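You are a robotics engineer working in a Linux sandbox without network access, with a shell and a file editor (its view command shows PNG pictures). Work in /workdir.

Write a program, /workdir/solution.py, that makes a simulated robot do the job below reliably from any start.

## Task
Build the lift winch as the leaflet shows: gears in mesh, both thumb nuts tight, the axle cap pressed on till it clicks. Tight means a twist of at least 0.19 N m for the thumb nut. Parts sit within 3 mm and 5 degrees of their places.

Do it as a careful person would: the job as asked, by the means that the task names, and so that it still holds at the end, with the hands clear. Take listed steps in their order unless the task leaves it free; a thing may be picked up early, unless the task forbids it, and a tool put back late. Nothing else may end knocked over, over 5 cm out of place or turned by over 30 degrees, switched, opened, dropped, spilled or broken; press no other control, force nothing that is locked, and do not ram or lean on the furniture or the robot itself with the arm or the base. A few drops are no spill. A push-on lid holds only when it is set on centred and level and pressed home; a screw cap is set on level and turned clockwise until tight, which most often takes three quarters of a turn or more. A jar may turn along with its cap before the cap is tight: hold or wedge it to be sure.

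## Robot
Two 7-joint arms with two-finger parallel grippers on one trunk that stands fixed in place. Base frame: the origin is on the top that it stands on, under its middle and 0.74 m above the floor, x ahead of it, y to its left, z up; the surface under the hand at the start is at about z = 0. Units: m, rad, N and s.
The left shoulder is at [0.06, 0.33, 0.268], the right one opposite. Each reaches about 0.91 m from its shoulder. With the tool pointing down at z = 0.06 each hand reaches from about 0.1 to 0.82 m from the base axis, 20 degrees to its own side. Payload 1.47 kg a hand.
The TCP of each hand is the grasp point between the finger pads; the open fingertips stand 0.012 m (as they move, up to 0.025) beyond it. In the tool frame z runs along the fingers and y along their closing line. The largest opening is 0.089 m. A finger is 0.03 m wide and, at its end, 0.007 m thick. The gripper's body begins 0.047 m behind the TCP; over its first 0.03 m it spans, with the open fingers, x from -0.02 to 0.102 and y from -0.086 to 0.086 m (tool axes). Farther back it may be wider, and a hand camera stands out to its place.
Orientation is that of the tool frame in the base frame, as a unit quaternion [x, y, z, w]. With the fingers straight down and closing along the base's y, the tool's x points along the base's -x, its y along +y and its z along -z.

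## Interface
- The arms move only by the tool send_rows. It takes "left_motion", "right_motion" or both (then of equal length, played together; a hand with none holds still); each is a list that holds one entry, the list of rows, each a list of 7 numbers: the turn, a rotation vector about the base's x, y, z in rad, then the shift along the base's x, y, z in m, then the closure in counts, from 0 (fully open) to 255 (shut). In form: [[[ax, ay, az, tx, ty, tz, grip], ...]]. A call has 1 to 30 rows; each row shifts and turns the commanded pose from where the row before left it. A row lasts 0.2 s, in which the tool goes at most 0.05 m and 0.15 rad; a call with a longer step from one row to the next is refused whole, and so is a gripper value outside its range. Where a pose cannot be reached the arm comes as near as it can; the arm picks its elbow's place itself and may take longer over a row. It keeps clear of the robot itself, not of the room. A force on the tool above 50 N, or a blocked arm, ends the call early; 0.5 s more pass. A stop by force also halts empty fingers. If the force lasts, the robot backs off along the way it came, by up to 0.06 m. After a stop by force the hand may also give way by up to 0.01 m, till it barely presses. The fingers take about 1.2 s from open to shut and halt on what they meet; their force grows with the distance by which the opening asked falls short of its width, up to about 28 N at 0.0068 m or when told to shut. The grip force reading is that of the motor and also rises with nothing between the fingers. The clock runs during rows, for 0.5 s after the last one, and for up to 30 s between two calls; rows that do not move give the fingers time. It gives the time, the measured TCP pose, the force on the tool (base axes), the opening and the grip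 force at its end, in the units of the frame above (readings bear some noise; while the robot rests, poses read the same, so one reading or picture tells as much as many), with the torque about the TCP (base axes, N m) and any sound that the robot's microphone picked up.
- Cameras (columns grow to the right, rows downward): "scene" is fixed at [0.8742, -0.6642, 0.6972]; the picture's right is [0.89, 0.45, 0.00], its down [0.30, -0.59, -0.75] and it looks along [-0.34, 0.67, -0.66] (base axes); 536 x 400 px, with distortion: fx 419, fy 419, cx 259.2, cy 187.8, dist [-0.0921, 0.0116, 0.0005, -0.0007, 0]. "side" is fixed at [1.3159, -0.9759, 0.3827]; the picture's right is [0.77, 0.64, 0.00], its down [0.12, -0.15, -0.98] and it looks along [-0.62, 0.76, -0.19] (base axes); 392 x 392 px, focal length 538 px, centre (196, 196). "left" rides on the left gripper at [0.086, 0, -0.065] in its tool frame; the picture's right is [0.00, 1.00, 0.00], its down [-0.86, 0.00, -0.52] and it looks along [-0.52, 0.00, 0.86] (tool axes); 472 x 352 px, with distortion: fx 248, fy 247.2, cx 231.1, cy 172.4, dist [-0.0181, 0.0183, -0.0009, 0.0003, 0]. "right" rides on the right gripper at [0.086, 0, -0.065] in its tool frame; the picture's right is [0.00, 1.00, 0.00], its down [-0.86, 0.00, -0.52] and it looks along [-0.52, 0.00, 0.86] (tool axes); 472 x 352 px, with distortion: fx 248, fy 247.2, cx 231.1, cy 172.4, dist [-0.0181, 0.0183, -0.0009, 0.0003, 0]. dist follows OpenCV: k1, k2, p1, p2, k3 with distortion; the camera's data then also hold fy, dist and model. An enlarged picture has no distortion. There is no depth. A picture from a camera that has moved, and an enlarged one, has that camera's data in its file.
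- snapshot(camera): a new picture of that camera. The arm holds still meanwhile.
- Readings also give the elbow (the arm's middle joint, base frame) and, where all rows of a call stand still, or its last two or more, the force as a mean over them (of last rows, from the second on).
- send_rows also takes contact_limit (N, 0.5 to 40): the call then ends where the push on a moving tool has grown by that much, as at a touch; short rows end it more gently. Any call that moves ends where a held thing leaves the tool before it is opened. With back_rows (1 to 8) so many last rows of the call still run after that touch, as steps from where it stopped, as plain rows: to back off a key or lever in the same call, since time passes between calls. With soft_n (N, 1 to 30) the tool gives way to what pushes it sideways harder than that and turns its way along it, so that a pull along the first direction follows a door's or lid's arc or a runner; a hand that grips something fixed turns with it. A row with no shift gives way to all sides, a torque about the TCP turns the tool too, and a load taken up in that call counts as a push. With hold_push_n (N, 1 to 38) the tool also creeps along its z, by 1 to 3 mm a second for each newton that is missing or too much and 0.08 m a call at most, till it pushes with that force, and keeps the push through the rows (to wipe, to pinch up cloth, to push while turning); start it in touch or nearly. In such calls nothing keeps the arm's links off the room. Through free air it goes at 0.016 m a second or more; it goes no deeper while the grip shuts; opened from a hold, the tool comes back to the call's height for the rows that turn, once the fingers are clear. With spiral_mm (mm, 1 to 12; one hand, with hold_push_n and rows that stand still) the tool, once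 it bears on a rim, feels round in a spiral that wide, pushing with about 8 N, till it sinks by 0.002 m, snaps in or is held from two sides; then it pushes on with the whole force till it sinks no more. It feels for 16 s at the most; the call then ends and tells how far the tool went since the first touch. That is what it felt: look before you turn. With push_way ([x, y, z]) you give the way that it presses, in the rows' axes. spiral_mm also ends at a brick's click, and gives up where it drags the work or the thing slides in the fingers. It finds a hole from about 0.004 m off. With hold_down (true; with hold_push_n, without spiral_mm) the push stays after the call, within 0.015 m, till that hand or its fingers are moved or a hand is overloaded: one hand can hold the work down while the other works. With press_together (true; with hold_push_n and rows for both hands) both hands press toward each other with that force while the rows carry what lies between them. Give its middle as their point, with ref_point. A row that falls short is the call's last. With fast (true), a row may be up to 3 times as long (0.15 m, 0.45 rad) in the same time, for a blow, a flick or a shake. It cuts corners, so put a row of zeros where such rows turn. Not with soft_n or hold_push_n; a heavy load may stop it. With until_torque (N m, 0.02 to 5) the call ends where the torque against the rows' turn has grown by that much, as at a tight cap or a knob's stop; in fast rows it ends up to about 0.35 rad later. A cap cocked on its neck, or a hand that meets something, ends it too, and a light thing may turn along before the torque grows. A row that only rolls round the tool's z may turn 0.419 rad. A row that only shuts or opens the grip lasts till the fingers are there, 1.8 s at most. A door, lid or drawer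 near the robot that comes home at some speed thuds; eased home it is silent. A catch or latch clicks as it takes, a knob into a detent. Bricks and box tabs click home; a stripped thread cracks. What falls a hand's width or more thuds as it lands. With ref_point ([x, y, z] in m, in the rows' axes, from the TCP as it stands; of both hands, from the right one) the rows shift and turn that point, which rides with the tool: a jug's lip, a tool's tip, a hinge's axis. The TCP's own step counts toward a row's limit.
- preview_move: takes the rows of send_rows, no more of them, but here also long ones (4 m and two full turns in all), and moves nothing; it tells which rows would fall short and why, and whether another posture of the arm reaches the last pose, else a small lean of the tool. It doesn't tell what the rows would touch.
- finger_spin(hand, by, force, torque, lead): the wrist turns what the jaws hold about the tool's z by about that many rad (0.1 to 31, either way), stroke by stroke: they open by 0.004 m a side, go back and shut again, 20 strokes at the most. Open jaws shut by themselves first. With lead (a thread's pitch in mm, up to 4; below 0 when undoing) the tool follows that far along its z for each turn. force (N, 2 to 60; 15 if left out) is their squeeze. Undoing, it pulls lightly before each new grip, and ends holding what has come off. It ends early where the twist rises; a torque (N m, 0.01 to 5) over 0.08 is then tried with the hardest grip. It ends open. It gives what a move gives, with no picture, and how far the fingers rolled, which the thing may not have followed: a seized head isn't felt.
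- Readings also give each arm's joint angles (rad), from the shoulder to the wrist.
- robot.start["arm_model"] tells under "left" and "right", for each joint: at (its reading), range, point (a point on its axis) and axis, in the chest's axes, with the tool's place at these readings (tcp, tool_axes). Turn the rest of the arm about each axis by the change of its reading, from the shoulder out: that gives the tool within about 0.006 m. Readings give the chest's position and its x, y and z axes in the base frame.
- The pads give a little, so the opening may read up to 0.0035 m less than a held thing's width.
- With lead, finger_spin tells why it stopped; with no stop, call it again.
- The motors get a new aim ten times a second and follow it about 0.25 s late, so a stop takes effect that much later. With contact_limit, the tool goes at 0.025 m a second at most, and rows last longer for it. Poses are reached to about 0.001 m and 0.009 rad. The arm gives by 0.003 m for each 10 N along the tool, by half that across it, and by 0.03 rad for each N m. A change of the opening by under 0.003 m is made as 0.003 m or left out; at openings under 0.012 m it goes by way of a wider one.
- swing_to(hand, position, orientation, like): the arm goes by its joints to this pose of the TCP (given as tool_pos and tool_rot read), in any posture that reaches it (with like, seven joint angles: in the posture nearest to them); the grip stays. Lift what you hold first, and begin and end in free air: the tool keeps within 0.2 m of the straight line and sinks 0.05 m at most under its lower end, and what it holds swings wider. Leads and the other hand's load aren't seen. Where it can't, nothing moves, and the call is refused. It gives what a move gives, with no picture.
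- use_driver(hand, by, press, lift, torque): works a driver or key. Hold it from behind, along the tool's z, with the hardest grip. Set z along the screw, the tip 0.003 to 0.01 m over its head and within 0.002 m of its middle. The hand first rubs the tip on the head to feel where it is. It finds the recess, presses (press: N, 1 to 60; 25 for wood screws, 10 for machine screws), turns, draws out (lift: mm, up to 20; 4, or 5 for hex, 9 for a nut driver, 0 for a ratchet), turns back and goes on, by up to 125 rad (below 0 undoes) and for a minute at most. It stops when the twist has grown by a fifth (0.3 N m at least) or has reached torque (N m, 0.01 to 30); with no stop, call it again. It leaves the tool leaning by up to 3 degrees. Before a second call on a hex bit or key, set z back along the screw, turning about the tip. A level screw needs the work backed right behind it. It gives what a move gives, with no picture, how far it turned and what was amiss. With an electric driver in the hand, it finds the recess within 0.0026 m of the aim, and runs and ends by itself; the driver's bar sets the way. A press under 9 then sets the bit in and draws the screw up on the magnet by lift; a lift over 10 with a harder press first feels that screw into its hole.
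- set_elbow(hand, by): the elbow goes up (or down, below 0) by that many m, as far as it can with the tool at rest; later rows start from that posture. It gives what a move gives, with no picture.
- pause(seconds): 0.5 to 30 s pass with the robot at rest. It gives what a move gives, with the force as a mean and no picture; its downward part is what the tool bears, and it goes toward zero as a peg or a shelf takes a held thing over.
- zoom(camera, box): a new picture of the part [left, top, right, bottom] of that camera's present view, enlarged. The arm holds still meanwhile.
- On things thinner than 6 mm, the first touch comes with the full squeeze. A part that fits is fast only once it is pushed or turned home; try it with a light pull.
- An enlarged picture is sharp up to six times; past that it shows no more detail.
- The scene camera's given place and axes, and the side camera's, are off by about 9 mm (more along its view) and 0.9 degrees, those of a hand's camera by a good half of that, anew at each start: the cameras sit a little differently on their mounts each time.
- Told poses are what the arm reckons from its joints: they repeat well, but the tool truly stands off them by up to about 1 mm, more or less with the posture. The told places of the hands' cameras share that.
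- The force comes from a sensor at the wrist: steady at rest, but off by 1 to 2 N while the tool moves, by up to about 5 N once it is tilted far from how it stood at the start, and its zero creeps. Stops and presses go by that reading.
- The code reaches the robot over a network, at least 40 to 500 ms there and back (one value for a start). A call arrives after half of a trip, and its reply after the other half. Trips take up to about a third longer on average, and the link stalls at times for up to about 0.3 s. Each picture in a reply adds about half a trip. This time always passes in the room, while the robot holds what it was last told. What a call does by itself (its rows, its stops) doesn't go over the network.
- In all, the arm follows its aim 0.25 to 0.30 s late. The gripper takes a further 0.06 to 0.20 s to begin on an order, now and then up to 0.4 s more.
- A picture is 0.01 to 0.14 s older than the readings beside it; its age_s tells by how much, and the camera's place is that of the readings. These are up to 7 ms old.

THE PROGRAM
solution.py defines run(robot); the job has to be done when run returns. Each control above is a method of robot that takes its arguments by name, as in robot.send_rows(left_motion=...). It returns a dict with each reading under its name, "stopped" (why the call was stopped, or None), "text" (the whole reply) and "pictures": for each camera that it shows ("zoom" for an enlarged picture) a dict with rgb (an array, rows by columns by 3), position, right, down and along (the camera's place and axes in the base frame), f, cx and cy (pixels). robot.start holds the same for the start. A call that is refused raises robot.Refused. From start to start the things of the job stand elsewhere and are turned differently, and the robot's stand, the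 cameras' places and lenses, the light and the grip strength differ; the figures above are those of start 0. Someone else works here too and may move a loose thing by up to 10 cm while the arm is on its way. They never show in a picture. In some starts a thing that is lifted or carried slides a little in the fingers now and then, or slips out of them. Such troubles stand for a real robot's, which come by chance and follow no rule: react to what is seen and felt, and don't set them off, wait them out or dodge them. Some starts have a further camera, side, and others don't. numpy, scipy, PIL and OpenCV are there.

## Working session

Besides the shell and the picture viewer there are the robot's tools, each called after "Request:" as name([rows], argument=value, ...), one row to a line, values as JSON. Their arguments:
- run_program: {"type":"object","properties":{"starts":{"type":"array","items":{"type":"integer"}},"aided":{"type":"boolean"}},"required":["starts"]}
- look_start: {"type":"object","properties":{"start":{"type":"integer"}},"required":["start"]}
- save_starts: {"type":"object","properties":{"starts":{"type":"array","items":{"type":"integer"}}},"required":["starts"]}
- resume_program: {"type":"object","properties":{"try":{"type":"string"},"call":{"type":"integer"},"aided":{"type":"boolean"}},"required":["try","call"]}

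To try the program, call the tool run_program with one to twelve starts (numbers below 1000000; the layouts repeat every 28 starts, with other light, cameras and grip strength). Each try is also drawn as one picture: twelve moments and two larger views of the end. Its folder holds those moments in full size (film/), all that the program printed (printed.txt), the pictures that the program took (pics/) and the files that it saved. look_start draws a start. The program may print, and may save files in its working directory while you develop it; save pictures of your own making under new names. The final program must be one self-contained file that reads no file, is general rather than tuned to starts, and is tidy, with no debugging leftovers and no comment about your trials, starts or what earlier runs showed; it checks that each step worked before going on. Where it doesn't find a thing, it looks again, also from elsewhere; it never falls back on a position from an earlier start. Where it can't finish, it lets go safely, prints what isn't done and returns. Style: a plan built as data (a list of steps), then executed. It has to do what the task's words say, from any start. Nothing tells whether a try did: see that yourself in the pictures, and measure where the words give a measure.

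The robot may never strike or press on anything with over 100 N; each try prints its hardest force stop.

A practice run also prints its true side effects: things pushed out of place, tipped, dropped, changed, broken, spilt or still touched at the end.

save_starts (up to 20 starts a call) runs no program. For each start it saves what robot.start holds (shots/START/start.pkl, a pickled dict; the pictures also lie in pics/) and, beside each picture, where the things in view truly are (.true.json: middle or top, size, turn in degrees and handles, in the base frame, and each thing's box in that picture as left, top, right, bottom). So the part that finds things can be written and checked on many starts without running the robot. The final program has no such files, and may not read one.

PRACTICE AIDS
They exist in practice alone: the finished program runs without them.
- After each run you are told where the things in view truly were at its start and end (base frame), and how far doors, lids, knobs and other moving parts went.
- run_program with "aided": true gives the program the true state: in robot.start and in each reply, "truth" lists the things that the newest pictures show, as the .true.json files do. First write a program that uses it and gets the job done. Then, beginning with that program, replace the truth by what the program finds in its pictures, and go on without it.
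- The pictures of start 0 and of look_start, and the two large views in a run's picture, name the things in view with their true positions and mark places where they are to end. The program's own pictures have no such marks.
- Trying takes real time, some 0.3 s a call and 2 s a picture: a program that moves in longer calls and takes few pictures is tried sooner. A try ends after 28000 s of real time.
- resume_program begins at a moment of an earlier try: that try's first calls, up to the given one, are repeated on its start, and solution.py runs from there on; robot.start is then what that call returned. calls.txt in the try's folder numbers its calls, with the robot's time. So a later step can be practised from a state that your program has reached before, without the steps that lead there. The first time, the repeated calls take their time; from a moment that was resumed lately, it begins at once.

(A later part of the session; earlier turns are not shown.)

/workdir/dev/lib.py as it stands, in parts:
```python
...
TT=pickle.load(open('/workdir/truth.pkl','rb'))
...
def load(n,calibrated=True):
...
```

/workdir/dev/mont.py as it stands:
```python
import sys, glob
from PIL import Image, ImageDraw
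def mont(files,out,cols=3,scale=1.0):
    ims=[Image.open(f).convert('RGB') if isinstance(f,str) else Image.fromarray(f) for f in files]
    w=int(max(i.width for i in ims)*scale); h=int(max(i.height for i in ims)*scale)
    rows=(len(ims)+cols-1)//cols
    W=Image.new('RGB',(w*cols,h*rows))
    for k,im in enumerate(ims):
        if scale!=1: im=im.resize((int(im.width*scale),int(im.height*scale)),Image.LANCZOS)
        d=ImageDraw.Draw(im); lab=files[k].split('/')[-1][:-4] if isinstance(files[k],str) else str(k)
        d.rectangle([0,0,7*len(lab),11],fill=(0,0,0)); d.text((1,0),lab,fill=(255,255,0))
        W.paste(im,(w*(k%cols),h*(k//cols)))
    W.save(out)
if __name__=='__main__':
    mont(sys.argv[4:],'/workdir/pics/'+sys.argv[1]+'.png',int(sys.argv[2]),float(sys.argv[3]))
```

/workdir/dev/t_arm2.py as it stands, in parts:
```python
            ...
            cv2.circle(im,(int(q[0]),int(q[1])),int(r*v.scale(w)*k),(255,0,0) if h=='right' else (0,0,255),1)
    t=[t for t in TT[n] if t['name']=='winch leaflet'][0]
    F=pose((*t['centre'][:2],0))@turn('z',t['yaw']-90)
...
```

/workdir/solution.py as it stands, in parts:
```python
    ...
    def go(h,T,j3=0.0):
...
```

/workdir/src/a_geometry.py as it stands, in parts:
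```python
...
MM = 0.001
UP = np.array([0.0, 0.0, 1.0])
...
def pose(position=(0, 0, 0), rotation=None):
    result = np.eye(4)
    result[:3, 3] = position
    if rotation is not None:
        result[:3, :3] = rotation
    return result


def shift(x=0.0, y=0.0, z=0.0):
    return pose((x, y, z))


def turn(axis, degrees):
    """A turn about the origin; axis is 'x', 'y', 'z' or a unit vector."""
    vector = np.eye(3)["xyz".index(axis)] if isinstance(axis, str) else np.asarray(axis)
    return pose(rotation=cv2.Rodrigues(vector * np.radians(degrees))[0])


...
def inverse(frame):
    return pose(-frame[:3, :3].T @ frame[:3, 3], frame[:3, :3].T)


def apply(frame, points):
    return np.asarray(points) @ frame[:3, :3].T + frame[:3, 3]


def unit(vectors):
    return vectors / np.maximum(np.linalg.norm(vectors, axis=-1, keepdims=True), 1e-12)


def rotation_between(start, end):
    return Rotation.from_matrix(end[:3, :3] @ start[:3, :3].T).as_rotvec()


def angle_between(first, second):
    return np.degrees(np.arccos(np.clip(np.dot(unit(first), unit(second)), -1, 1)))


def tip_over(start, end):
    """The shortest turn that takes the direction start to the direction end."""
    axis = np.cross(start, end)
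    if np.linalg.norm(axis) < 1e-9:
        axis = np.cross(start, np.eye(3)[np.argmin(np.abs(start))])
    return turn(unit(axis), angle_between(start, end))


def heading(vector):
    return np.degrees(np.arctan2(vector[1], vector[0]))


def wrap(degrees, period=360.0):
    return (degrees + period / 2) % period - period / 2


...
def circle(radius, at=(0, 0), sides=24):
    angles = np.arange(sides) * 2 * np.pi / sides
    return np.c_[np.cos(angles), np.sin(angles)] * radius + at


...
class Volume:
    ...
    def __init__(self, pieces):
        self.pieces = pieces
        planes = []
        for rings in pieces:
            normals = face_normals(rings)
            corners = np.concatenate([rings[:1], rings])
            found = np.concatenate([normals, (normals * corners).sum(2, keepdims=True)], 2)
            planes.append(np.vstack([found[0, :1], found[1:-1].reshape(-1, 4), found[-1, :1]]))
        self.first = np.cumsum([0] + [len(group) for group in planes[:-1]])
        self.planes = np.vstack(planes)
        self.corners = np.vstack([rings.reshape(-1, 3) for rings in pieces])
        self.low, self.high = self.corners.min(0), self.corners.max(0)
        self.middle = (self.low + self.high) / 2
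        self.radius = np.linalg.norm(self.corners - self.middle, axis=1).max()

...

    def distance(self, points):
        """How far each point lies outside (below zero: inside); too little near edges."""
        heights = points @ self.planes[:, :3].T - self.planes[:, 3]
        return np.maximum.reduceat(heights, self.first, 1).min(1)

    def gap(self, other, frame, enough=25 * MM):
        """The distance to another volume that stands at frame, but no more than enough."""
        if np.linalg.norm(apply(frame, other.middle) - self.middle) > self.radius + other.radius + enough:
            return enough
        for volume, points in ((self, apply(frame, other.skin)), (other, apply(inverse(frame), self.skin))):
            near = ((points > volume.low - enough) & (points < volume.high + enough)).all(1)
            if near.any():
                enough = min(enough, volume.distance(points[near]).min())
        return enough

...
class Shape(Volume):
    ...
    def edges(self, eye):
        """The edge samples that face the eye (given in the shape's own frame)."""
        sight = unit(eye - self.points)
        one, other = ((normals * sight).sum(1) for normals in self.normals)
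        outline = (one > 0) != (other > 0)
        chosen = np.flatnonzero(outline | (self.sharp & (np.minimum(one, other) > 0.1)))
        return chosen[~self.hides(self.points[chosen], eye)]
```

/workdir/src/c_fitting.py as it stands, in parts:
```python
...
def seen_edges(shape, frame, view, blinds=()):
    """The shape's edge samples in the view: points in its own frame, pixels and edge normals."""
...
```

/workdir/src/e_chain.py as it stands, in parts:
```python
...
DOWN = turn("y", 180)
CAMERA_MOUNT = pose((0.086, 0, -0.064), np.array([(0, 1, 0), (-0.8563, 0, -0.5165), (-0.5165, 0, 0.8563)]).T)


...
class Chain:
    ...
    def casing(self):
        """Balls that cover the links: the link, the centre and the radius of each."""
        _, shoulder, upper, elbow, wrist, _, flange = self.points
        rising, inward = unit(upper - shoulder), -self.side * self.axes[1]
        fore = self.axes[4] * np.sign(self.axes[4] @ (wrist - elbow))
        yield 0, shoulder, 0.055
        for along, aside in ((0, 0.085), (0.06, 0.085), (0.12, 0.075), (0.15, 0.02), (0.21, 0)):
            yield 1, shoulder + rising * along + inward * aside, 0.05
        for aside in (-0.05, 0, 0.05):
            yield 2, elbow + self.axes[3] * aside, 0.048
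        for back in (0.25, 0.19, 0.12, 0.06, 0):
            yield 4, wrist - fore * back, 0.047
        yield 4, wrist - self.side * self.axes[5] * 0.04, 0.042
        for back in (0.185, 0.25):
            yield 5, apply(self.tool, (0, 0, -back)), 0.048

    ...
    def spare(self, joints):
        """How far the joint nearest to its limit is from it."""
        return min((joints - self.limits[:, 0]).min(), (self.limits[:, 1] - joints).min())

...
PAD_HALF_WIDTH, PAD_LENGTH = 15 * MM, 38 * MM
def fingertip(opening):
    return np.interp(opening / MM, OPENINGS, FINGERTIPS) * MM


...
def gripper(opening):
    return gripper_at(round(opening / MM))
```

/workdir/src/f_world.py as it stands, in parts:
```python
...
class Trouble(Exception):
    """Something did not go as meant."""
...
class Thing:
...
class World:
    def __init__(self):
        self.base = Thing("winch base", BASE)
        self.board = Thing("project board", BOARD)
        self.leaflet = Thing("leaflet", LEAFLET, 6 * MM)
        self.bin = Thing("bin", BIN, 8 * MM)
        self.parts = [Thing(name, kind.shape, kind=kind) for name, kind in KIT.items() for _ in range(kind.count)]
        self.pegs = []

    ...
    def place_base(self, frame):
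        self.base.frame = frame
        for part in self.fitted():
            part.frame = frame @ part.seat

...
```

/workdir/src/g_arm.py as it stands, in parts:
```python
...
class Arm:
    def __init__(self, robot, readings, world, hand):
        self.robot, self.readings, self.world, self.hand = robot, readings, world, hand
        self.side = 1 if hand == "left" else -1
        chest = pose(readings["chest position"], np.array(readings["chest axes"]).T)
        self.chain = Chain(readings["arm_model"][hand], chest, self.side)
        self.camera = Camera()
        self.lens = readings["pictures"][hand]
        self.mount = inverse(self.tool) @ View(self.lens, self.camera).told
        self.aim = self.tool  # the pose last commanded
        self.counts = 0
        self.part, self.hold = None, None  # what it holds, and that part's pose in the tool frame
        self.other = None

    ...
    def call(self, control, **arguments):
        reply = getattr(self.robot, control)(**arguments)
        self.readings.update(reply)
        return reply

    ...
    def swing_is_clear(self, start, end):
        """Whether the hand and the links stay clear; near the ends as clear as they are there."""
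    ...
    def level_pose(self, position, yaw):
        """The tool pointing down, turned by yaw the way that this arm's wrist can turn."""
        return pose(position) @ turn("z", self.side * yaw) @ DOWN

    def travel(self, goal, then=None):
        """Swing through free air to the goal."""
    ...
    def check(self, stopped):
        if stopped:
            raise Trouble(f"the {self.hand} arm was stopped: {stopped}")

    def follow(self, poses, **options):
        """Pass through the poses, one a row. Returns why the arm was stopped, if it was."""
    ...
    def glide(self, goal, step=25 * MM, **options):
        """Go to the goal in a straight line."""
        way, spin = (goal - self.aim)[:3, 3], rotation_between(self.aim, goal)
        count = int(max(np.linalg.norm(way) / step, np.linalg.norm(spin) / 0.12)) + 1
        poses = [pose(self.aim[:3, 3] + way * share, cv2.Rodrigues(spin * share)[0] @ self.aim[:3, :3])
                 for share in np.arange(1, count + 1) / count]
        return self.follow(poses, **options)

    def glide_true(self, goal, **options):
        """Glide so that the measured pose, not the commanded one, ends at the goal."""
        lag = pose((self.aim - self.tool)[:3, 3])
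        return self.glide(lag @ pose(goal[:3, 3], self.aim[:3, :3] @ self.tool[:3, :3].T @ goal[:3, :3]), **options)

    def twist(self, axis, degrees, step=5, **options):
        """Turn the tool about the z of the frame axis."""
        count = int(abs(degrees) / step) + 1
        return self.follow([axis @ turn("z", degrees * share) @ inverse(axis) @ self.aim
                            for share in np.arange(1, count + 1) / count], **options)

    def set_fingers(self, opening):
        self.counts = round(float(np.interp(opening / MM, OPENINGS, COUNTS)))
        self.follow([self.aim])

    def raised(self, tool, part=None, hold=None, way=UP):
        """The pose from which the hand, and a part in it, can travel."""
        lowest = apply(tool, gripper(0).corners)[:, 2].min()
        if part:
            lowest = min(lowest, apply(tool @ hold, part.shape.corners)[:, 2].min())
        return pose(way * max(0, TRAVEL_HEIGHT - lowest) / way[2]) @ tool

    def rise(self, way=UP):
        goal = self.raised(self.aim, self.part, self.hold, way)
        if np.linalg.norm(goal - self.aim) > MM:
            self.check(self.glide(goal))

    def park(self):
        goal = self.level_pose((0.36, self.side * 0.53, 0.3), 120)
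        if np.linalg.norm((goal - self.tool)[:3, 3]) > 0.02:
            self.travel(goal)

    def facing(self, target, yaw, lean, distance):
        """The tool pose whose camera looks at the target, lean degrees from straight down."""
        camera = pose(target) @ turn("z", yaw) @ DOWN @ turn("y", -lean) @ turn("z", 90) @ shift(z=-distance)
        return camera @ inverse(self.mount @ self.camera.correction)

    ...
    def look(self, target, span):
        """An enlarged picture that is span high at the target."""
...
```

```bash
cd /workdir; python - <<'E'
s=open('src/a_geometry.py').read()
old=s[s.index("    def distance(self, points):"):s.index("    def gap(")]
new='''    def distance(self, points):
        """How far each point lies outside (below zero: inside); a bit less near round edges."""
        heights = points @ self.planes[:, :3].T - self.planes[:, 3]
        over_face = np.maximum.reduceat(heights, self.first, 1)
        over_edge = np.sqrt(np.add.reduceat(np.maximum(heights, 0) ** 2, self.first, 1))
        return np.where(self.boxes & (over_face > 0), over_edge, over_face).min(1)

'''
s=s.replace(old,new).replace('''        self.planes = np.vstack(planes)
''','''        self.boxes = np.array([len(group) == 6 for group in planes])
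        self.planes = np.vstack(planes)
''')
open('src/a_geometry.py','w').write(s)
s=open('src/e_chain.py').read()
s=s.replace("        yield 0, shoulder, 0.055\n","").replace('''CAMERA_MOUNT = pose((0.086, 0, -0.064), np.array([(0, 1, 0), (-0.8563, 0, -0.5165), (-0.5165, 0, 0.8563)]).T)
''','')
open('src/e_chain.py','w').write(s)
s=open('src/g_arm.py').read()
s=s.replace("(0.36, self.side * 0.53, 0.3), 120","(0.42, self.side * 0.47, 0.3), 120")
open('src/g_arm.py','w').write(s)
E
cat > src/h_grasps.py <<'E'


# --------------------------------------------------------------------------------------
# Choosing how to take a part
# --------------------------------------------------------------------------------------

APPROACH_PLAY, RELEASE_PLAY = 11 * MM, 7 * MM  # how much wider than the part the fingers open


@dataclass(eq=False)
class Grasp:
    """A way for the pads to lie on a part; it may be turned about the z of axis."""
    axis: np.ndarray
    tool: np.ndarray  # in the frame axis
    width: float
    turns: tuple
    cost: float

    def at(self, degrees):
        """The tool's pose in the part's frame."""
        return self.axis @ turn("z", degrees) @ self.tool


def pad_contact(tool, width, low, high):
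    """The length of the band from low to high that lies well within the pads."""
    heights = np.arange(low + 0.25, high, 0.5) * MM
    tip, lengths = fingertip(width), []
    for aside in (-3 * MM, 3 * MM):
        x, _, z = apply(inverse(tool), np.c_[np.full_like(heights, aside), 0 * heights, heights]).T
        lengths.append(0.5 * np.sum((np.abs(x) < PAD_HALF_WIDTH - 0.5 * MM) & (z < tip) & (z > tip - PAD_LENGTH)))
    return min(lengths)


@functools.cache
def grasps(kind, pitch):
    """The grasps across the bore, with the tool pitched by so many degrees from it."""
    found = []
    turns = (0, 180) if kind.flats else tuple(range(0, 360, 15))
    for rank, (width, low, high) in enumerate(kind.bands):
        stride = 1.25 if high - low < 15 else 4
        asides = (0,) if kind.flats and not pitch else (0, 4, -4, 7.5, -7.5, 11, -11)
        depths = np.arange(low + 1 - 12 * abs(np.sin(np.radians(pitch))), high, stride)
        for place, aside, depth in itertools.product(kind.flats or (0,), asides, depths):
            tool = shift(aside * MM, 0, depth * MM) @ DOWN @ turn("y", pitch) @ shift(z=-fingertip(width * MM))
            contact = pad_contact(tool, width * MM, low, high)
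            cost = rank + abs(aside) / 8 + 3 * abs(1 - contact / min(high - low, 22)) + abs(place) / 15
            grasp = Grasp(shift(place * MM), tool, width * MM, turns, cost)
            if contact >= 4 and kind.shape.bulk.gap(gripper((width + 3) * MM), grasp.at(0), 2 * MM) > MM:
                found.append(grasp)
    return found


def way_out(tool):
    """The steepest direction in which the hand can leave without moving along its closing line."""
    return unit(UP - tool[:3, 1] * tool[2, 1])


def slant(tool):
    return angle_between(tool[:3, 2], -UP)


def stance_cost(arm, tool, width, play, part, sweep=()):
    """What speaks against having the hand at this pose; infinite if it cannot be there.

    sweep are further poses that the hand has to be free to take.
    """
    room, way = 3 * MM, way_out(tool)
    stances = [(tool, width), (tool, width + play), *((each, width + play) for each in sweep),
               (pose(way * 12 * MM) @ tool, width + play), (pose(way * 35 * MM) @ tool, width + play)]
    for frame, opening in stances:
        room = arm.world.room(gripper(opening), frame, [part], room)
        if room < 0:
            return np.inf
    postures = arm.postures(pose(way * 0.11) @ tool, tool)
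    if not postures or any(arm.chain.spare(postures[0][1]) < 0.08 + np.linalg.norm(rotation_between(tool, each))
                           for each in sweep[:1]):
        return np.inf
    return postures[0][0] + 1.5 * (1 - room / (3 * MM))


@dataclass
class Transfer:
    """A part's way from where it lies to where it is to go."""
    cost: float
    arm: Arm
    grasp: Grasp
    pick: np.ndarray  # the tool's poses at both ends
    place: np.ndarray
    source: np.ndarray  # the part's poses at both ends
    goal: np.ndarray


def cheapest(options, extra_cost, bound=np.inf):
    """The (cost, option) with the least sum of its listed cost and its extra cost, under bound."""
    best = bound, None
    for cost, option in sorted(options, key=lambda entry: entry[0]):
        if cost > best[0] - 0.25:
            break
        cost += extra_cost(option, best[0] - cost)
        if cost < best[0]:
            best = cost, option
    return best


def plan_transfer(arm, part, goals, pitches=(0,), sweep=(), centred=False):
    """The best way for the arm to bring the part to one of the goal poses, or None.

    sweep are the turns (degrees) that the hand has to be free to make at the goal.
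    """
    kind = part.kind
    sources = [part.frame] + [part.frame @ shift(z=kind.height * MM) @ turn("x", 180)] * kind.reversible
    ends = {}

    def options(frames, grasp):
        tools = [(frame, frame @ grasp.at(degrees)) for frame in frames for degrees in grasp.turns]
        return [((slant(tool) / 40) ** 2, (frame, tool)) for frame, tool in tools if slant(tool) < 72]

    def pick_cost(option, grasp):
        return stance_cost(arm, option[1], grasp.width, APPROACH_PLAY, part)

    def place_cost(option, grasp):
        frame, tool = option
        turned = [frame @ turn("z", degrees) @ inverse(frame) @ tool for degrees in sweep]
        return stance_cost(arm, tool, grasp.width, RELEASE_PLAY, part, turned)

    def both_ends(grasp, bound):
        picking, pick = cheapest(options(sources, grasp), lambda option, _: pick_cost(option, grasp), bound)
        if pick is None:
            return np.inf
        placing, place = cheapest(options(goals, grasp), lambda option, _: place_cost(option, grasp), bound - picking)
        ends[grasp] = pick, place
        return np.inf if place is None else picking + placing

    usable = [(grasp.cost, grasp) for pitch in pitches for grasp in grasps(kind, pitch)
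              if not centred or abs(grasp.tool[0, 3]) < 0.1 * MM]
    cost, grasp = cheapest(usable, both_ends)
    if grasp is None:
        return None
    (source, pick), (goal, place) = ends[grasp]
    return Transfer(cost, arm, grasp, pick, place, source, goal)
E
cat > src/j_job.py <<'E'


# --------------------------------------------------------------------------------------
# The job
# --------------------------------------------------------------------------------------

@dataclass
class Step:
    part: str
    pin: str
    seat: float  # the height of the part's underside over the base's, in mm
    seating: str = "slide"  # the Job method that brings it home
    sweep: tuple = ()  # the turns that the hand may make there
    turns: tuple = (0,)  # how it may be turned against the base

    def __str__(self):
        return f"{self.part} on the {self.pin}"


class Job:
    def __init__(self, robot):
        self.world, self.readings = World(), dict(robot.start)
        self.arms = [Arm(robot, self.readings, self.world, hand) for hand in ("right", "left")]
        self.arms[0].other, self.arms[1].other = self.arms[1], self.arms[0]

    def calibrate(self, arm):
        base, views = self.world.base, []
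        for yaw, lean, distance in ((250, 31, 0.27), (180, 20, 0.27), (90, 31, 0.27), (20, 45, 0.29), (20, 12, 0.27)):
            try:
                arm.travel(arm.facing(base.middle, arm.side * yaw, lean, distance))
            except Trouble as trouble:
                print(trouble)
                continue
            views.append(arm.look(base.middle, 0.2))
        frame, score = fit(BASE, base.frame, views, (14, 10, 7, 5, 3, 1.5, 0.7), camera=arm.camera)
        self.world.place_base(frame)
        log("calibrated", arm.hand, len(views), score, frame, arm.camera.correction)

    def engage(self, arm):
        arm.other.park()

    def inspect(self, arm, part, hover):
        """Look closely at a loose part, from aside and then from the hover pose."""
        views = []
        for yaw in (90, -90, 180):
            try:
                arm.travel(arm.facing(part.middle, heading(-hover[:3, 0]) + yaw, 30, 0.24))
            except Trouble:
                continue
            views.append(arm.look(part.middle, 0.09 + part.shape.radius))
            break
        arm.travel(hover)
        views.append(arm.look(part.middle, 0.09 + part.shape.radius))
        before = part.frame
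        part.frame, score = self.refit(part, views)
        log("inspected", part.name, score, inverse(before) @ part.frame, views=views, items=[(part.shape, part.frame)])
        return score

    def refit(self, part, views):
        best = None
        for degrees in np.arange(0, part.kind.period or 1, 30)[:1 if part.kind.period == 360 else None]:
            found = fit(part.shape, part.frame @ turn("z", degrees), views, (4, 2, 1, 0.6), self.world.blinds([part]))
            best = found if best is None or found[1] > best[1] else best
        frame = best[0]
        if angle_between(frame[:3, 2], UP) < 3:
            middle = pose(apply(frame, part.shape.middle))
            frame = middle @ tip_over(frame[:3, 2], UP) @ inverse(middle) @ frame
            return fit(part.shape, frame, views, (1, 0.6), self.world.blinds([part]), (5, (0.01, 0.01, 10)))
        return best

    def seat_of(self, step, degrees=0.0):
        return shift(PINS[step.pin][0] * MM * (step.part != "top plate"), 0, step.seat * MM) @ turn("z", degrees)

    def plan(self, part, step, arms):
        goals = [self.world.base.frame @ self.seat_of(step, degrees) for degrees in step.turns]
        transfers = [plan_transfer(arm, part, goals, (0,), step.sweep, step.seating == "screw") for arm in arms]
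        transfers = [transfer for transfer in transfers if transfer]
        return min(transfers, key=lambda transfer: transfer.cost, default=None)

    def pick(self, part, transfer):
        arm, tool, width = transfer.arm, transfer.pick, transfer.grasp.width
        way = way_out(tool)
        arm.travel(arm.raised(tool, way=way), tool)
        arm.set_fingers(width + APPROACH_PLAY)
        arm.check(arm.glide(pose(way * (8 * MM + part.shape.radius)) @ tool))
        arm.check(arm.glide_true(pose(way * 6 * MM) @ tool, contact_limit=4))
        arm.check(arm.glide_true(tool, contact_limit=4))
        hold = inverse(arm.tool) @ transfer.source
        arm.set_fingers(0)
        log("gripped", part.name, arm.opening, width, inverse(tool) @ arm.tool, arm.force)
        if not width - 4.5 * MM < arm.opening < width + 2 * MM:
            raise Trouble(f"the fingers did not close on the {part.name}")
        planned = inverse(transfer.pick) @ transfer.source
        hold[:3, :3] = planned[:3, :3]
        hold[1, 3] = planned[1, 3]
        arm.part, arm.hold, part.frame = part, hold, None
        arm.rise()

    def sight(self, arm):
        """Fix the held part's pose in the hand, and the base's pose, in the hand's own camera."""
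        part, base = arm.part, self.world.base
        frame = arm.tool @ arm.hold
        view = arm.look(apply(frame, part.shape.middle / 2), 0.03 + 2 * part.shape.radius)
        held, score = fit(part.shape, frame, [view], (3, 1.5, 0.7, 0.4),
                          leeway=((3, 1, 0.1), (0.05, 0.2, 5)), axes=arm.tool[:3, :3])
        loose, loose_score = fit(part.shape, frame, [view], (3, 1.5, 0.7, 0.4),
                                 leeway=((5, 1, 5), (0.05, 10, 5)), axes=arm.tool[:3, :3])
        log("in hand", score, inverse(arm.tool) @ held @ inverse(arm.hold), loose_score,
            inverse(arm.tool) @ loose @ inverse(arm.hold), views=[view], items=[(part.shape, held)])
        arm.hold = inverse(arm.tool) @ held
        view = arm.look(base.middle, 0.16)
        blinds = self.world.blinds([base]) + [(part.shape.bulk, held)]
        frame, score = fit(BASE, base.frame, [view], (4, 2, 1, 0.6), blinds, ((10, 10, 0.05), (0.01, 0.01, 5)))
        log("base", score, inverse(base.frame) @ frame, views=[view], items=[(BASE, frame, blinds)])
        self.world.place_base(frame)

    def over_seat(self, arm, seat, height):
        """The tool pose that has the held part over its seat, its underside at that height (mm)."""
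        return self.world.base.frame @ shift(z=height * MM - seat[2, 3]) @ seat @ inverse(arm.hold)

    def height(self, arm):
        """The held part's underside over the base's, in mm."""
        return (inverse(self.world.base.frame) @ arm.tool @ arm.hold)[2, 3] / MM

    def thread(self, arm, step, seat):
        tip = PINS[step.pin][1]
        hover = self.over_seat(arm, seat, tip + 14)
        arm.travel(arm.raised(hover, arm.part, arm.hold), self.over_seat(arm, seat, step.seat))
        arm.check(arm.glide(hover))
        self.sight(arm)
        arm.check(arm.glide_true(self.over_seat(arm, seat, tip + 6), contact_limit=3))
        log("above", inverse(self.over_seat(arm, seat, tip + 6)) @ arm.tool)
        arm.check(arm.glide_true(self.over_seat(arm, seat, tip + 1.5), contact_limit=3))
        log("above", inverse(self.over_seat(arm, seat, tip + 1.5)) @ arm.tool)
        stopped = arm.glide_true(self.over_seat(arm, seat, max(tip - 7, step.seat)), contact_limit=4)
        log("entered", stopped, self.height(arm) - tip, arm.force)
        if stopped and self.height(arm) > tip - 2:
            stopped = arm.follow([arm.aim] * 5, hold_push_n=6, spiral_mm=4)
            log("spiral", stopped, self.height(arm) - tip, arm.force, self.readings["text"][:400])

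    def lower(self, arm, height, limit=5):
        """Move the held part straight down its pin to that height, or till it meets something."""
        goal = pose(self.world.base.frame[:3, 2] * (height - self.height(arm)) * MM) @ arm.aim
        stopped = arm.glide(goal, contact_limit=limit)
        log("lowered", stopped, self.height(arm), height, arm.force)
        return stopped

    def slide(self, arm, step):
        self.lower(arm, step.seat - 3)

    def mesh(self, arm, step):
        for degrees in (0, *np.diff((0, *step.sweep))):
            if degrees:
                self.lower(arm, self.height(arm) + 3)
                arm.twist(arm.aim @ arm.hold, degrees)
            self.lower(arm, step.seat - 3)
            if self.height(arm) < step.seat + 2:
                return

    def key(self, arm, step):
        self.lower(arm, step.seat - 3)
        if self.height(arm) > step.seat + 2:
            for degrees in np.diff((0, *step.sweep)):
                stopped = arm.twist(arm.aim @ arm.hold, degrees, step=3, hold_push_n=3)
                log("twisted", stopped, self.height(arm), arm.force)
                if self.height(arm) < step.seat + 2:
                    break
            self.lower(arm, step.seat - 3)

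    def screw(self, arm, step):
        self.lower(arm, step.seat - 3)
        for _ in range(4):
            reply = arm.call("finger_spin", hand=arm.hand, by=31, force=20, torque=0.3, lead=1.0)
            arm.aim = arm.tool
            log("spun", reply["stopped"], self.height(arm), reply["text"][:500])
            if reply["stopped"]:
                break

    def press(self, arm, step):
        self.lower(arm, step.seat - 3)
        arm.follow([arm.aim] * 12, hold_push_n=30)
        log("pressed", self.height(arm), arm.force, self.readings["text"])

    def let_go(self, arm):
        part = arm.part
        arm.set_fingers(arm.opening + RELEASE_PLAY + 2 * MM)
        part.frame, arm.part = arm.tool @ arm.hold, None
        arm.rise(way_out(arm.tool))

    def verify(self, arm, part):
        base = self.world.base
        view = arm.look(base.middle, 0.18)
        blinds = self.world.blinds([base])
        frame, score = fit(BASE, base.frame, [view], (4, 2, 1, 0.6), blinds, ((10, 10, 0.05), (0.01, 0.01, 5)))
        log("base after", score, inverse(base.frame) @ frame)
        self.world.place_base(frame)
        blinds = self.world.blinds([part])
        frame, score = fit(part.shape, part.frame, [view], (3, 1.5, 0.7), blinds, ((0.1, 0.1, 5), (0.01, 0.01, 20)))
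        log("verified", score, inverse(part.frame) @ frame, views=[view], items=[(part.shape, frame, blinds)])

    def carry_out(self, step):
        loose = [part for part in self.world.parts if part.name == step.part and part.seat is None]
        part = loose[0]
        transfer = self.plan(part, step, self.arms)
        arm = transfer.arm
        self.engage(arm)
        self.inspect(arm, part, arm.raised(transfer.pick))
        transfer = self.plan(part, step, [arm])
        log("plan", step, arm.hand, transfer.cost, transfer.grasp.tool, transfer.pick, transfer.place)
        seat = inverse(self.world.base.frame) @ transfer.place @ inverse(transfer.pick) @ transfer.source
        self.pick(part, transfer)
        self.thread(arm, step, seat)
        getattr(self, step.seating)(arm, step)
        reached = inverse(self.world.base.frame) @ arm.tool @ arm.hold
        log("reached", reached)
        self.let_go(arm)
        part.seat = self.seat_of(step, heading(reached[:3, 0]))
        self.world.place_base(self.world.base.frame)
        self.verify(arm, part)
E
cat > src/k_plan.py <<'E'


PLAN = [
    Step("double gear", "blue", 14),
    Step("brass collar", "red", 14),
    Step("drive pinion", "yellow", 14, "mesh", (15, -8, 8)),
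    Step("drum gear", "red", 26, "mesh", (7.5, -4, 4)),
    Step("string drum", "red", 36, "key", (50, -50)),
    Step("white spacer", "blue", 36),
    Step("black pillar", "front stud", 14),
    Step("black pillar", "back stud", 14),
    Step("top plate", "yellow", 65),
    Step("thumb nut", "front stud", 73, "screw"),
    Step("thumb nut", "back stud", 73, "screw"),
    Step("winch crank", "yellow", 75, "key", (20, -20), (-90,)),
    Step("axle cap", "yellow", 87, "press"),
]
E
cat > dev/devtools.py <<'E'
# dev-only helpers, appended to the sources by build.py
import pickle as _pk, time as _tm, os as _os
np.set_printoptions(precision=2,suppress=True,linewidth=200)
_N=[0]; _JOB=[None]; _T0=_tm.time()
def _v6(T): return '['+' '.join(f'{x:.1f}' for x in np.r_[T[:3,3]*1000,np.degrees(Rotation.from_matrix(T[:3,:3]).as_rotvec())])+']'
def _overlay(view,items):
    im=view.rgb.copy()
    for k,it in enumerate(items):
        if it[1] is None: continue
        _,px,_=seen_edges(it[0],it[1],view,it[2] if len(it)>2 else ())
        for p in px: cv2.circle(im,(int(p[0]*16),int(p[1]*16)),12,[(0,255,0),(255,0,255),(0,255,255)][k%3],-1,cv2.LINE_AA,4)
    return im
def log(*a,views=(),items=()):
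    out=[]
    for x in a:
        if isinstance(x,np.ndarray) and x.shape==(4,4): out.append(_v6(x))
        elif isinstance(x,(float,np.floating)): out.append(f'{x:.4g}')
        else: out.append(str(x).replace('\n',' | '))
    if views:
        _os.makedirs('dbg',exist_ok=True); _N[0]+=1
        for k,v in enumerate(views): cv2.imwrite(f'dbg/{_N[0]:03d}_{k}_{str(a[0]).replace(" ","_")}.jpg',_overlay(v,items)[...,::-1],[1,88])
        out.append(f'#{_N[0]}')
    j=_JOB[0]
    with open('log.txt','a') as f: print(f'{j.readings["time"]:.0f}s c{_CALLS[0]}' if j else '',*out,file=f)
_CALLS=[0]
class Counted:
    def __init__(s,r): s._r=r; s.start=r.start; s.Refused=r.Refused
    def __getattr__(s,k):
        f=getattr(s._r,k)
        def g(**kw):
            _CALLS[0]+=1
            return f(**kw)
        return g
def seed_truth(job,truth):
    w=job.world; used=[]
    for t in truth:
        F=pose(t['centre'])@turn('z',t['yaw'])
        if t['name']=='winch leaflet': w.leaflet.frame=pose((*t['centre'][:2],0))@turn('z',t['yaw']-90)@shift(x=.0965)
        elif t['name']=='winch project board': w.board.frame=pose((*t['centre'][:2],0))@turn('z',t['yaw']-90)
        elif t['name']=='winch base': w.base.frame=F@shift(z=-.049)
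        else:
            p=[p for p in w.parts if p.name==t['name'] and p not in used][0]; used.append(p)
            p.frame=F@pose(-p.shape.bulk.middle)
    w.bin.frame=shift(.327,-.42,0)
def save_state(job,name):
    w=job.world
    _pk.dump(dict(things=[(t.frame,t.seat) for t in [w.base,w.board,w.leaflet,w.bin,*w.parts]],pegs=[p.frame for p in w.pegs],
        arms=[(a.camera.correction,a.mount,a.counts,a.aim) for a in job.arms],calls=_CALLS[0],start=_START[0],extra={k:v for k,v in vars(job).items() if k in('white',)}),open(name,'wb'))
_START=[None]
def load_state(robot,name):
    S=_pk.load(open(name,'rb')); _START[0]=S['start']; _CALLS[0]=S['calls']
    now=robot.start; robot.start=S['start']
    job=Job(robot); job.readings.update({k:v for k,v in now.items() if k!='pictures'}); w=job.world
    for t,(f,s) in zip([w.base,w.board,w.leaflet,w.bin,*w.parts],S['things']): t.frame,t.seat=f,s
    w.pegs=[Thing('peg',PEG,frame=f) for f in S['pegs']]
    for a,(c,m,n,aim) in zip(job.arms,S['arms']): a.camera.correction,a.mount,a.counts,a.aim=c,m,n,aim
    vars(job).update(S['extra'])
    return job
E
cat > dev/build.py <<'E'
import glob,sys
src=''.join(open(f).read() for f in sorted(glob.glob('/workdir/src/*.py')))
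tail=open('/workdir/dev/devtools.py').read()+open('/workdir/dev/'+sys.argv[1]).read()
for a in sys.argv[2:]: tail+='\n'+a+'\n'
compile(src+tail,'solution.py','exec')
open('/workdir/solution.py','w').write(src+tail)
E
cat > dev/run_aided.py <<'E'
RESUME=None; LAST=99
def run(robot):
    robot=Counted(robot)
    if RESUME:
        job=load_state(robot,f'/workdir/runs/{RESUME[0]}/state{RESUME[1]}.pkl'); _JOB[0]=job; first=RESUME[1]
    else:
        _START[0]=dict(robot.start)
        job=Job(robot); _JOB[0]=job; seed_truth(job,robot.start['truth']); first=0
        for arm in job.arms[::-1]:
            job.engage(arm); job.calibrate(arm)
    for k,step in enumerate(PLAN):
        if k<first or k>LAST: continue
        save_state(job,f'state{k}.pkl'); log('=====',k,step)
        job.carry_out(step)
    print('real',_tm.time()-_T0)
E
python dev/build.py run_aided.py LAST=4
cd dev; cat > t_plan.py <<'E'
from lib import *
exec(open('devtools.py').read())
import time,sys
for n in map(int,sys.argv[1:]):
    s=pickle.load(open(f'/workdir/shots/{n}/start.pkl','rb'))
    class R: start=s
    job=Job(R); seed_truth(job,TT[n])
    for a in job.arms:
        P=a.postures(a.level_pose((0.42, a.side * 0.47, 0.3), 120)); print(a.hand,P[0], a.swing_is_clear(a.joints,P[0][1]))
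        job.readings[a.hand+'_joint angles']=P[0][1]
    for step in PLAN:
        part=[p for p in job.world.parts if p.name==step.part and p.seat is None][0]
        t0=time.time(); t=job.plan(part,step,job.arms)
        if t: print(step,t.arm.hand,round(t.cost,2),'aside/tip',_v6(t.grasp.tool@shift(z=fingertip(t.grasp.width))),'yaws',round(heading(-t.pick[:3,0])),round(wrap(heading(-t.place[:3,0])-heading(job.world.base.frame[:3,0]))),round(time.time()-t0,1))
        else: print(step,None,round(time.time()-t0,1))
        part.seat=job.seat_of(step,step.turns[0]); job.world.place_base(job.world.base.frame)
E
python t_plan.py 1 0
```

```text
right (np.float64(0.18000000000000002), array([ 0.78, -0.58, -0.9 ,  2.13, -0.45,  1.41, -1.01])) True
left (np.float64(0.18000000000000002), array([ 0.77, -0.58, -0.9 ,  2.13, -0.45,  1.41, -1.01])) True
double gear on the blue right 0.46 aside/tip [0.0 0.0 13.0 0.0 180.0 0.0] yaws -36 0 3.6
brass collar on the red left 3.11 aside/tip [-7.5 0.0 4.8 0.0 180.0 0.0] yaws -56 -180 12.4
drive pinion on the yellow right 0.68 aside/tip [0.0 0.0 37.0 0.0 180.0 0.0] yaws -135 0 6.7
drum gear on the red right 2.48 aside/tip [0.0 0.0 2.0 0.0 180.0 0.0] yaws -57 0 4.0
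string drum on the red right 0.32 aside/tip [0.0 0.0 5.0 0.0 180.0 0.0] yaws -95 -180 1.6
white spacer on the blue left 1.07 aside/tip [0.0 0.0 5.0 0.0 180.0 0.0] yaws -39 -180 2.8
black pillar on the front stud left -0.0 aside/tip [0.0 0.0 29.0 0.0 180.0 0.0] yaws 33 0 0.1
black pillar on the back stud right -0.0 aside/tip [0.0 0.0 29.0 0.0 180.0 0.0] yaws -166 0 0.0
top plate on the yellow left 0.42 aside/tip [0.0 0.0 1.0 0.0 180.0 0.0] yaws 90 0 0.1
thumb nut on the front stud left 1.06 aside/tip [0.0 0.0 4.0 0.0 180.0 0.0] yaws 9 0 1.3
thumb nut on the back stud left 0.86 aside/tip [0.0 0.0 4.0 0.0 180.0 0.0] yaws 26 0 1.0
winch crank on the yellow right 1.79 aside/tip [0.0 0.0 4.8 0.0 180.0 0.0] yaws 77 90 0.2
axle cap on the yellow right 3.76 aside/tip [-7.5 0.0 4.8 0.0 180.0 0.0] yaws 174 -135 1.1
right (np.float64(0.09000000000000001), array([ 0.16, -0.35, -0.45,  2.15, -0.16,  1.32, -1.28])) True
left (np.float64(0.0), array([-0.37, -0.31,  0.  ,  2.15,  0.  ,  1.3 , -1.42])) True
double gear on the blue right 0.46 aside/tip [0.0 0.0 13.0 0.0 180.0 0.0] yaws -161 0 3.9
brass collar on the red right 2.31 aside/tip [-7.5 0.0 4.8 0.0 180.0 0.0] yaws -64 -180 6.0
drive pinion on the yellow right 0.41 aside/tip [0.0 0.0 37.0 0.0 180.0 0.0] yaws -17 0 0.0
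drum gear on the red left 1.45 aside/tip [0.0 0.0 2.0 0.0 180.0 0.0] yaws 0 0 1.4
string drum on the red None 6.0
white spacer on the blue left 0.89 aside/tip [0.0 0.0 5.0 0.0 180.0 0.0] yaws 76 0 0.8
black pillar on the front stud right -0.0 aside/tip [0.0 0.0 29.0 0.0 180.0 0.0] yaws -155 0 0.0
black pillar on the back stud left -0.0 aside/tip [0.0 0.0 29.0 0.0 180.0 0.0] yaws 118 0 6.1
top plate on the yellow right 0.37 aside/tip [0.0 0.0 1.0 0.0 180.0 0.0] yaws 90 0 0.0
thumb nut on the front stud left 1.28 aside/tip [0.0 0.0 4.0 0.0 180.0 0.0] yaws 180 0 0.3
thumb nut on the back stud left 0.86 aside/tip [0.0 0.0 4.0 0.0 180.0 0.0] yaws 160 0 0.6
winch crank on the yellow right 1.7 aside/tip [0.0 0.0 4.8 0.0 180.0 0.0] yaws 171 -90 0.2
axle cap on the yellow left 1.25 aside/tip [0.0 0.0 4.8 0.0 180.0 0.0] yaws 48 75 3.2
```

```bash
cd /workdir; sed -i 's/\*((each, width + play) for each in sweep)/*((each, width) for each in sweep)/' src/h_grasps.py; python dev/build.py run_aided.py LAST=4
```

```text
(no output)
```

Request:
run_program(starts=[1], aided=true)

```text
start 1: the program ran to its end; ended at 227 s after 141 calls; force stops 0; side effects: none; picture: runs/011_start1/film.png
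truly, at the start (base frame, m): winch base middle [0.465, -0.07, 0.061], turned 90.0 degrees; double gear middle [0.448, -0.271, 0.023], turned -36.0 degrees; drive pinion middle [0.577, -0.316, 0.049], turned -135.0 degrees; brass collar middle [0.667, -0.016, 0.018], turned -101.0 degrees; drum gear middle [0.664, -0.294, 0.021], turned 33.0 degrees; string drum middle [0.486, -0.426, 0.014], turned 160.0 degrees; white spacer middle [0.647, 0.155, 0.026], turned -39.0 degrees; black pillar middle [0.42, 0.126, 0.038], turned 33.0 degrees; black pillar middle [0.429, 0.179, 0.038], turned -166.0 degrees; top plate middle [0.6, -0.07, 0.025], turned 90.0 degrees; winch crank middle [0.57, -0.255, 0.029], turned 77.0 degrees; thumb nut middle [0.57, 0.135, 0.018], turned -6.0 degrees; thumb nut middle [0.433, 0.251, 0.018], turned -19.0 degrees; axle cap middle [0.689, -0.171, 0.007], turned -126.0 degrees; winch leaflet middle [0.199, -0.004, 0.133], turned 85.0 degrees; winch project board middle [0.525, -0.07, 0.011], turned 90.0 degrees
truly, at the end (base frame, m): winch base middle [0.465, -0.07, 0.061], turned 90.0 degrees; double gear middle [0.465, -0.07, 0.037], turned 88.0 degrees; drive pinion middle [0.465, -0.106, 0.063], turned 90.0 degrees; brass collar middle [0.478, -0.024, 0.033], turned 169.0 degrees; drum gear middle [0.349, 0.029, 0.015], turned -103.0 degrees; string drum middle [0.465, -0.033, 0.054], turned 168.0 degrees; white spacer middle [0.647, 0.155, 0.026], turned -39.0 degrees; black pillar middle [0.42, 0.126, 0.038], turned 33.0 degrees; black pillar middle [0.429, 0.179, 0.038], turned -166.0 degrees; top plate middle [0.6, -0.07, 0.025], turned 90.0 degrees; winch crank middle [0.57, -0.255, 0.029], turned 77.0 degrees; thumb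 nut middle [0.57, 0.135, 0.018], turned -6.0 degrees; thumb nut middle [0.433, 0.251, 0.018], turned -19.0 degrees; axle cap middle [0.689, -0.171, 0.007], turned -126.0 degrees; winch project board middle [0.525, -0.07, 0.011], turned 90.0 degrees; winch leaflet middle [0.199, -0.004, 0.133], turned 85.0 degrees
real 262.4502019882202
```

```bash
cd /workdir; d=$(ls -d runs/*_start1 | tail -1); echo $d; cat $d/log.txt
```

```text
runs/011_start1
16s c11 calibrated left 5 0.595 [465.0 -69.4 12.3 0.1 0.1 89.8] [-1.7 -3.2 1.4 -0.1 -0.5 0.1]
30s c22 calibrated right 5 0.6241 [464.9 -70.2 11.6 -0.0 0.0 89.4] [5.4 1.5 11.6 -0.2 0.1 0.4]
30s c22 ===== 0 double gear on the blue
49s c26 inspected double gear 0.4589 [0.1 0.3 -1.0 0.0 0.0 2.7] #1
49s c26 plan double gear on the blue right 0.465 [-0.0 0.0 38.2 0.0 180.0 0.0] [448.3 -270.8 49.3 -51.6 -172.4 -0.0] [464.9 -70.1 63.8 126.7 -127.9 0.0]
56s c32 gripped double gear 0.0276 0.0276 [-0.5 0.6 -0.7 0.1 0.1 0.0] [0.4 0.1 0.4]
65s c36 in hand 0.4396 [0.3 1.0 0.0 0.0 0.0 0.2] 0.4587 [-0.3 1.0 0.7 0.0 -0.4 -0.1] #2
65s c37 base 0.7038 [0.5 0.6 0.0 0.0 -0.0 0.1] #3
66s c38 above [0.3 -0.2 -0.7 -0.3 0.1 0.2]
66s c39 above [-0.1 1.1 0.5 0.1 -0.2 -0.4]
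67s c40 entered None -6.685 [-0.2  0.1 -0.6]
70s c41 lowered stopped in row 3 (right hand): the force on the tool changed by as much as was asked; the commanded pose now lies on the row's line, as far along as the tool got 13.72 11 [-0.5  0.1  0.1]
70s c41 reached [0.0 -0.3 13.7 -0.3 0.1 -0.1]
73s c44 base after 0.7331 [0.1 -0.0 0.0 -0.0 0.0 -0.0]
73s c44 verified 0.3524 [-0.0 -0.0 -0.1 0.0 0.0 -1.0] #4
73s c44 ===== 1 brass collar on the red
94s c48 inspected brass collar 0.6254 [-0.4 -0.8 -0.7 -0.0 0.0 -0.1] #5
94s c48 plan brass collar on the red right 3.3 [-7.5 0.0 30.3 0.0 180.0 0.0] [659.5 -12.1 41.5 -40.7 -175.3 -0.0] [464.7 -25.6 55.9 127.8 126.7 -0.0]
106s c54 gripped brass collar 0.0149 0.016 [0.4 -0.2 -0.2 -0.5 0.4 -0.1] [ 0.1 -0.1 -0.1]
111s c58 in hand 0.7656 [-3.0 -0.1 -0.0 -0.0 -0.0 0.2] 0.8473 [-1.4 -0.1 -0.8 -0.0 -1.5 0.1] #6
111s c59 base 0.7171 [-0.3 -0.6 -0.0 0.0 -0.0 0.0] #7
112s c60 above [-0.5 -0.1 0.3 0.1 0.1 0.1]
113s c61 above [0.6 -0.2 0.3 -0.2 -0.2 0.1]
114s c62 entered stopped in row 1 (right hand): the force on the tool changed by as much as was asked; the commanded pose now lies on the row's line, as far along as the tool got -2.728 [-0.2 -0.1  0.2]
115s c63 lowered stopped in row 1 (right hand): the force on the tool changed by as much as was asked; the commanded pose now lies on the row's line, as far along as the tool got 69.37 11 [ 0.   0.  -0.5]
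115s c63 reached [36.8 0.1 69.4 0.0 0.3 104.9]
117s c66 base after 0.6259 [-0.1 -0.2 0.0 -0.0 -0.0 -0.1]
117s c66 verified 0.0848 [-0.0 0.0 2.0 0.0 -0.0 -0.2] #8
117s c66 ===== 2 drive pinion on the yellow
129s c70 inspected drive pinion 0.6131 [0.2 0.1 -0.8 -0.0 -0.0 -2.1] #9
129s c70 plan drive pinion on the yellow right 0.6812 [-0.0 0.0 62.5 0.0 180.0 0.0] [577.0 -316.2 74.2 -167.5 -65.8 0.0] [464.8 -106.5 88.1 126.7 -127.9 0.0]
136s c76 gripped drive pinion 0.0139 0.014 [-0.2 -0.3 -0.2 0.3 -0.0 -0.0] [-0.1 -0.2 -0.3]
143s c80 in hand 0.5202 [-1.2 1.0 -0.0 -0.0 0.0 -1.3] 0.5053 [-1.1 1.0 -0.2 -0.0 0.3 -1.4] #10
143s c81 base 0.7278 [0.5 0.5 0.0 -0.0 0.0 0.1] #11
144s c82 above [0.5 0.1 -0.1 -0.1 -0.1 -0.2]
145s c83 above [0.3 0.2 -0.4 0.3 0.3 0.5]
146s c84 entered None -7.503 [ 0.3 -0.1 -0.3]
150s c85 lowered stopped in row 4 (right hand): the force on the tool changed by as much as was asked; the commanded pose now lies on the row's line, as far along as the tool got 13.8 11 [-0.2 -0.5  0.5]
150s c85 reached [-35.4 -0.2 13.8 0.0 -0.1 0.0]
152s c88 base after 0.7044 [-0.1 0.1 0.0 -0.0 0.0 -0.0]
152s c88 verified 0.4951 [-0.0 -0.0 0.3 -0.0 -0.0 0.6] #12
152s c88 ===== 3 drum gear on the red
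163s c92 inspected drum gear 0.6489 [0.4 0.3 -0.6 0.0 -0.0 -2.4] #13
163s c92 plan drum gear on the red right 2.471 [-0.0 0.0 27.3 0.0 180.0 0.0] [664.2 -293.5 38.6 -89.1 -156.4 -0.0] [465.0 -33.1 64.9 126.7 -127.8 0.0]
174s c98 gripped drum gear 0.0516 0.0516 [-0.2 -0.1 -0.5 0.0 -0.0 0.1] [-0.4  0.  -0.4]
182s c102 in hand 0.1095 [0.8 0.2 -0.0 -0.0 -0.0 0.9] 0.1529 [2.2 0.0 0.6 -0.0 -8.5 0.6] #14
182s c103 base 0.67 [0.4 0.7 0.0 -0.0 -0.0 -0.0] #15
183s c104 above [0.1 -0.2 -0.0 0.1 0.1 0.3]
184s c105 above [0.4 0.2 0.5 -0.1 -0.3 -0.1]
185s c106 entered None -7.258 [ 0.2  0.1 -0.5]
186s c107 lowered stopped in row 1 (right hand): the force on the tool changed by as much as was asked; the commanded pose now lies on the row's line, as far along as the tool got 58.14 23 [-0.1 -0.5  0.5]
187s c108 lowered None 61.14 61.14 [ 0.  -0.1 -0.4]
189s c110 lowered stopped in row 1 (right hand): the force on the tool changed by as much as was asked; the commanded pose now lies on the row's line, as far along as the tool got 57.94 23 [0.1 0.  0.4]
190s c111 lowered None 61.04 60.94 [ 0.4 -0.3 -0.6]
192s c113 lowered stopped in row 1 (right hand): the force on the tool changed by as much as was asked; the commanded pose now lies on the row's line, as far along as the tool got 57.94 23 [-0.2 -0.6  0.4]
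193s c114 lowered None 60.94 60.94 [-0.1  0.1 -0.7]
195s c116 lowered stopped in row 1 (right hand): the force on the tool changed by as much as was asked; the commanded pose now lies on the row's line, as far along as the tool got 57.74 23 [0.4 0.3 0.4]
195s c116 reached [37.5 0.4 57.7 -0.1 -0.2 94.0]
197s c119 base after 0.7323 [-0.4 -0.1 0.0 -0.0 -0.0 -0.0]
197s c119 verified 0.07933 [0.0 -0.0 -1.4 0.0 -0.0 -1.9] #16
197s c119 ===== 4 string drum on the red
206s c123 inspected string drum 0.7421 [-0.4 0.0 0.9 0.0 0.0 -0.2] #17
206s c123 plan string drum on the red right 0.3164 [-0.0 0.0 29.4 0.0 180.0 0.0] [486.4 -426.2 30.3 132.9 121.4 -0.0] [464.4 -33.2 77.1 127.9 126.7 -0.0]
213s c129 gripped string drum 0.0396 0.04 [0.5 0.1 -0.1 0.0 0.2 -0.1] [-0.4  0.1  0. ]
219s c133 in hand 0.5761 [1.3 0.4 0.1 -0.0 -0.1 0.3] 0.6788 [0.7 0.3 0.8 0.0 -0.1 0.8] #18
219s c134 base 0.6757 [-0.4 -1.2 0.0 -0.0 0.0 0.0] #19
220s c135 above [-0.1 0.3 0.2 -0.1 -0.2 0.2]
221s c136 above [0.5 -0.1 -0.1 0.3 0.2 -0.3]
222s c137 entered None -6.841 [-0.3  0.  -0.2]
224s c138 lowered None 33.16 33 [-0.2  0.1 -0.2]
224s c138 reached [36.7 -0.0 33.2 0.1 0.2 74.8]
227s c141 base after 0.6939 [-0.1 -0.1 0.0 -0.0 -0.0 -0.0]
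227s c141 verified 0.2005 [0.0 -0.0 -2.4 -0.0 0.0 1.0] #20
```

```bash
cd /workdir/runs/011_start1; python ../../dev/mont.py m 4 1 dbg/002* dbg/003* dbg/004* dbg/006* dbg/007* dbg/008* dbg/010* dbg/012* dbg/013_1* dbg/014* dbg/015* dbg/016*; sed -n 92,106p calls.txt; ls film
```

```text
92 163.4 s zoom
93 166.8 s swing_to
94 168.2 s send_rows
95 169.5 s send_rows
96 171.1 s send_rows
97 171.9 s send_rows
98 173.8 s send_rows
99 175.3 s send_rows
100 181.3 s swing_to
101 182.2 s send_rows
102 182.3 s zoom
103 182.3 s zoom
104 183.3 s send_rows
105 184.0 s send_rows
106 184.9 s send_rows
00_0s.png
01_14s.png
02_43s.png
03_54s.png
04_70s.png
05_94s.png
06_113s.png
07_134s.png
08_150s.png
09_174s.png
10_206s.png
11_227s.png
```

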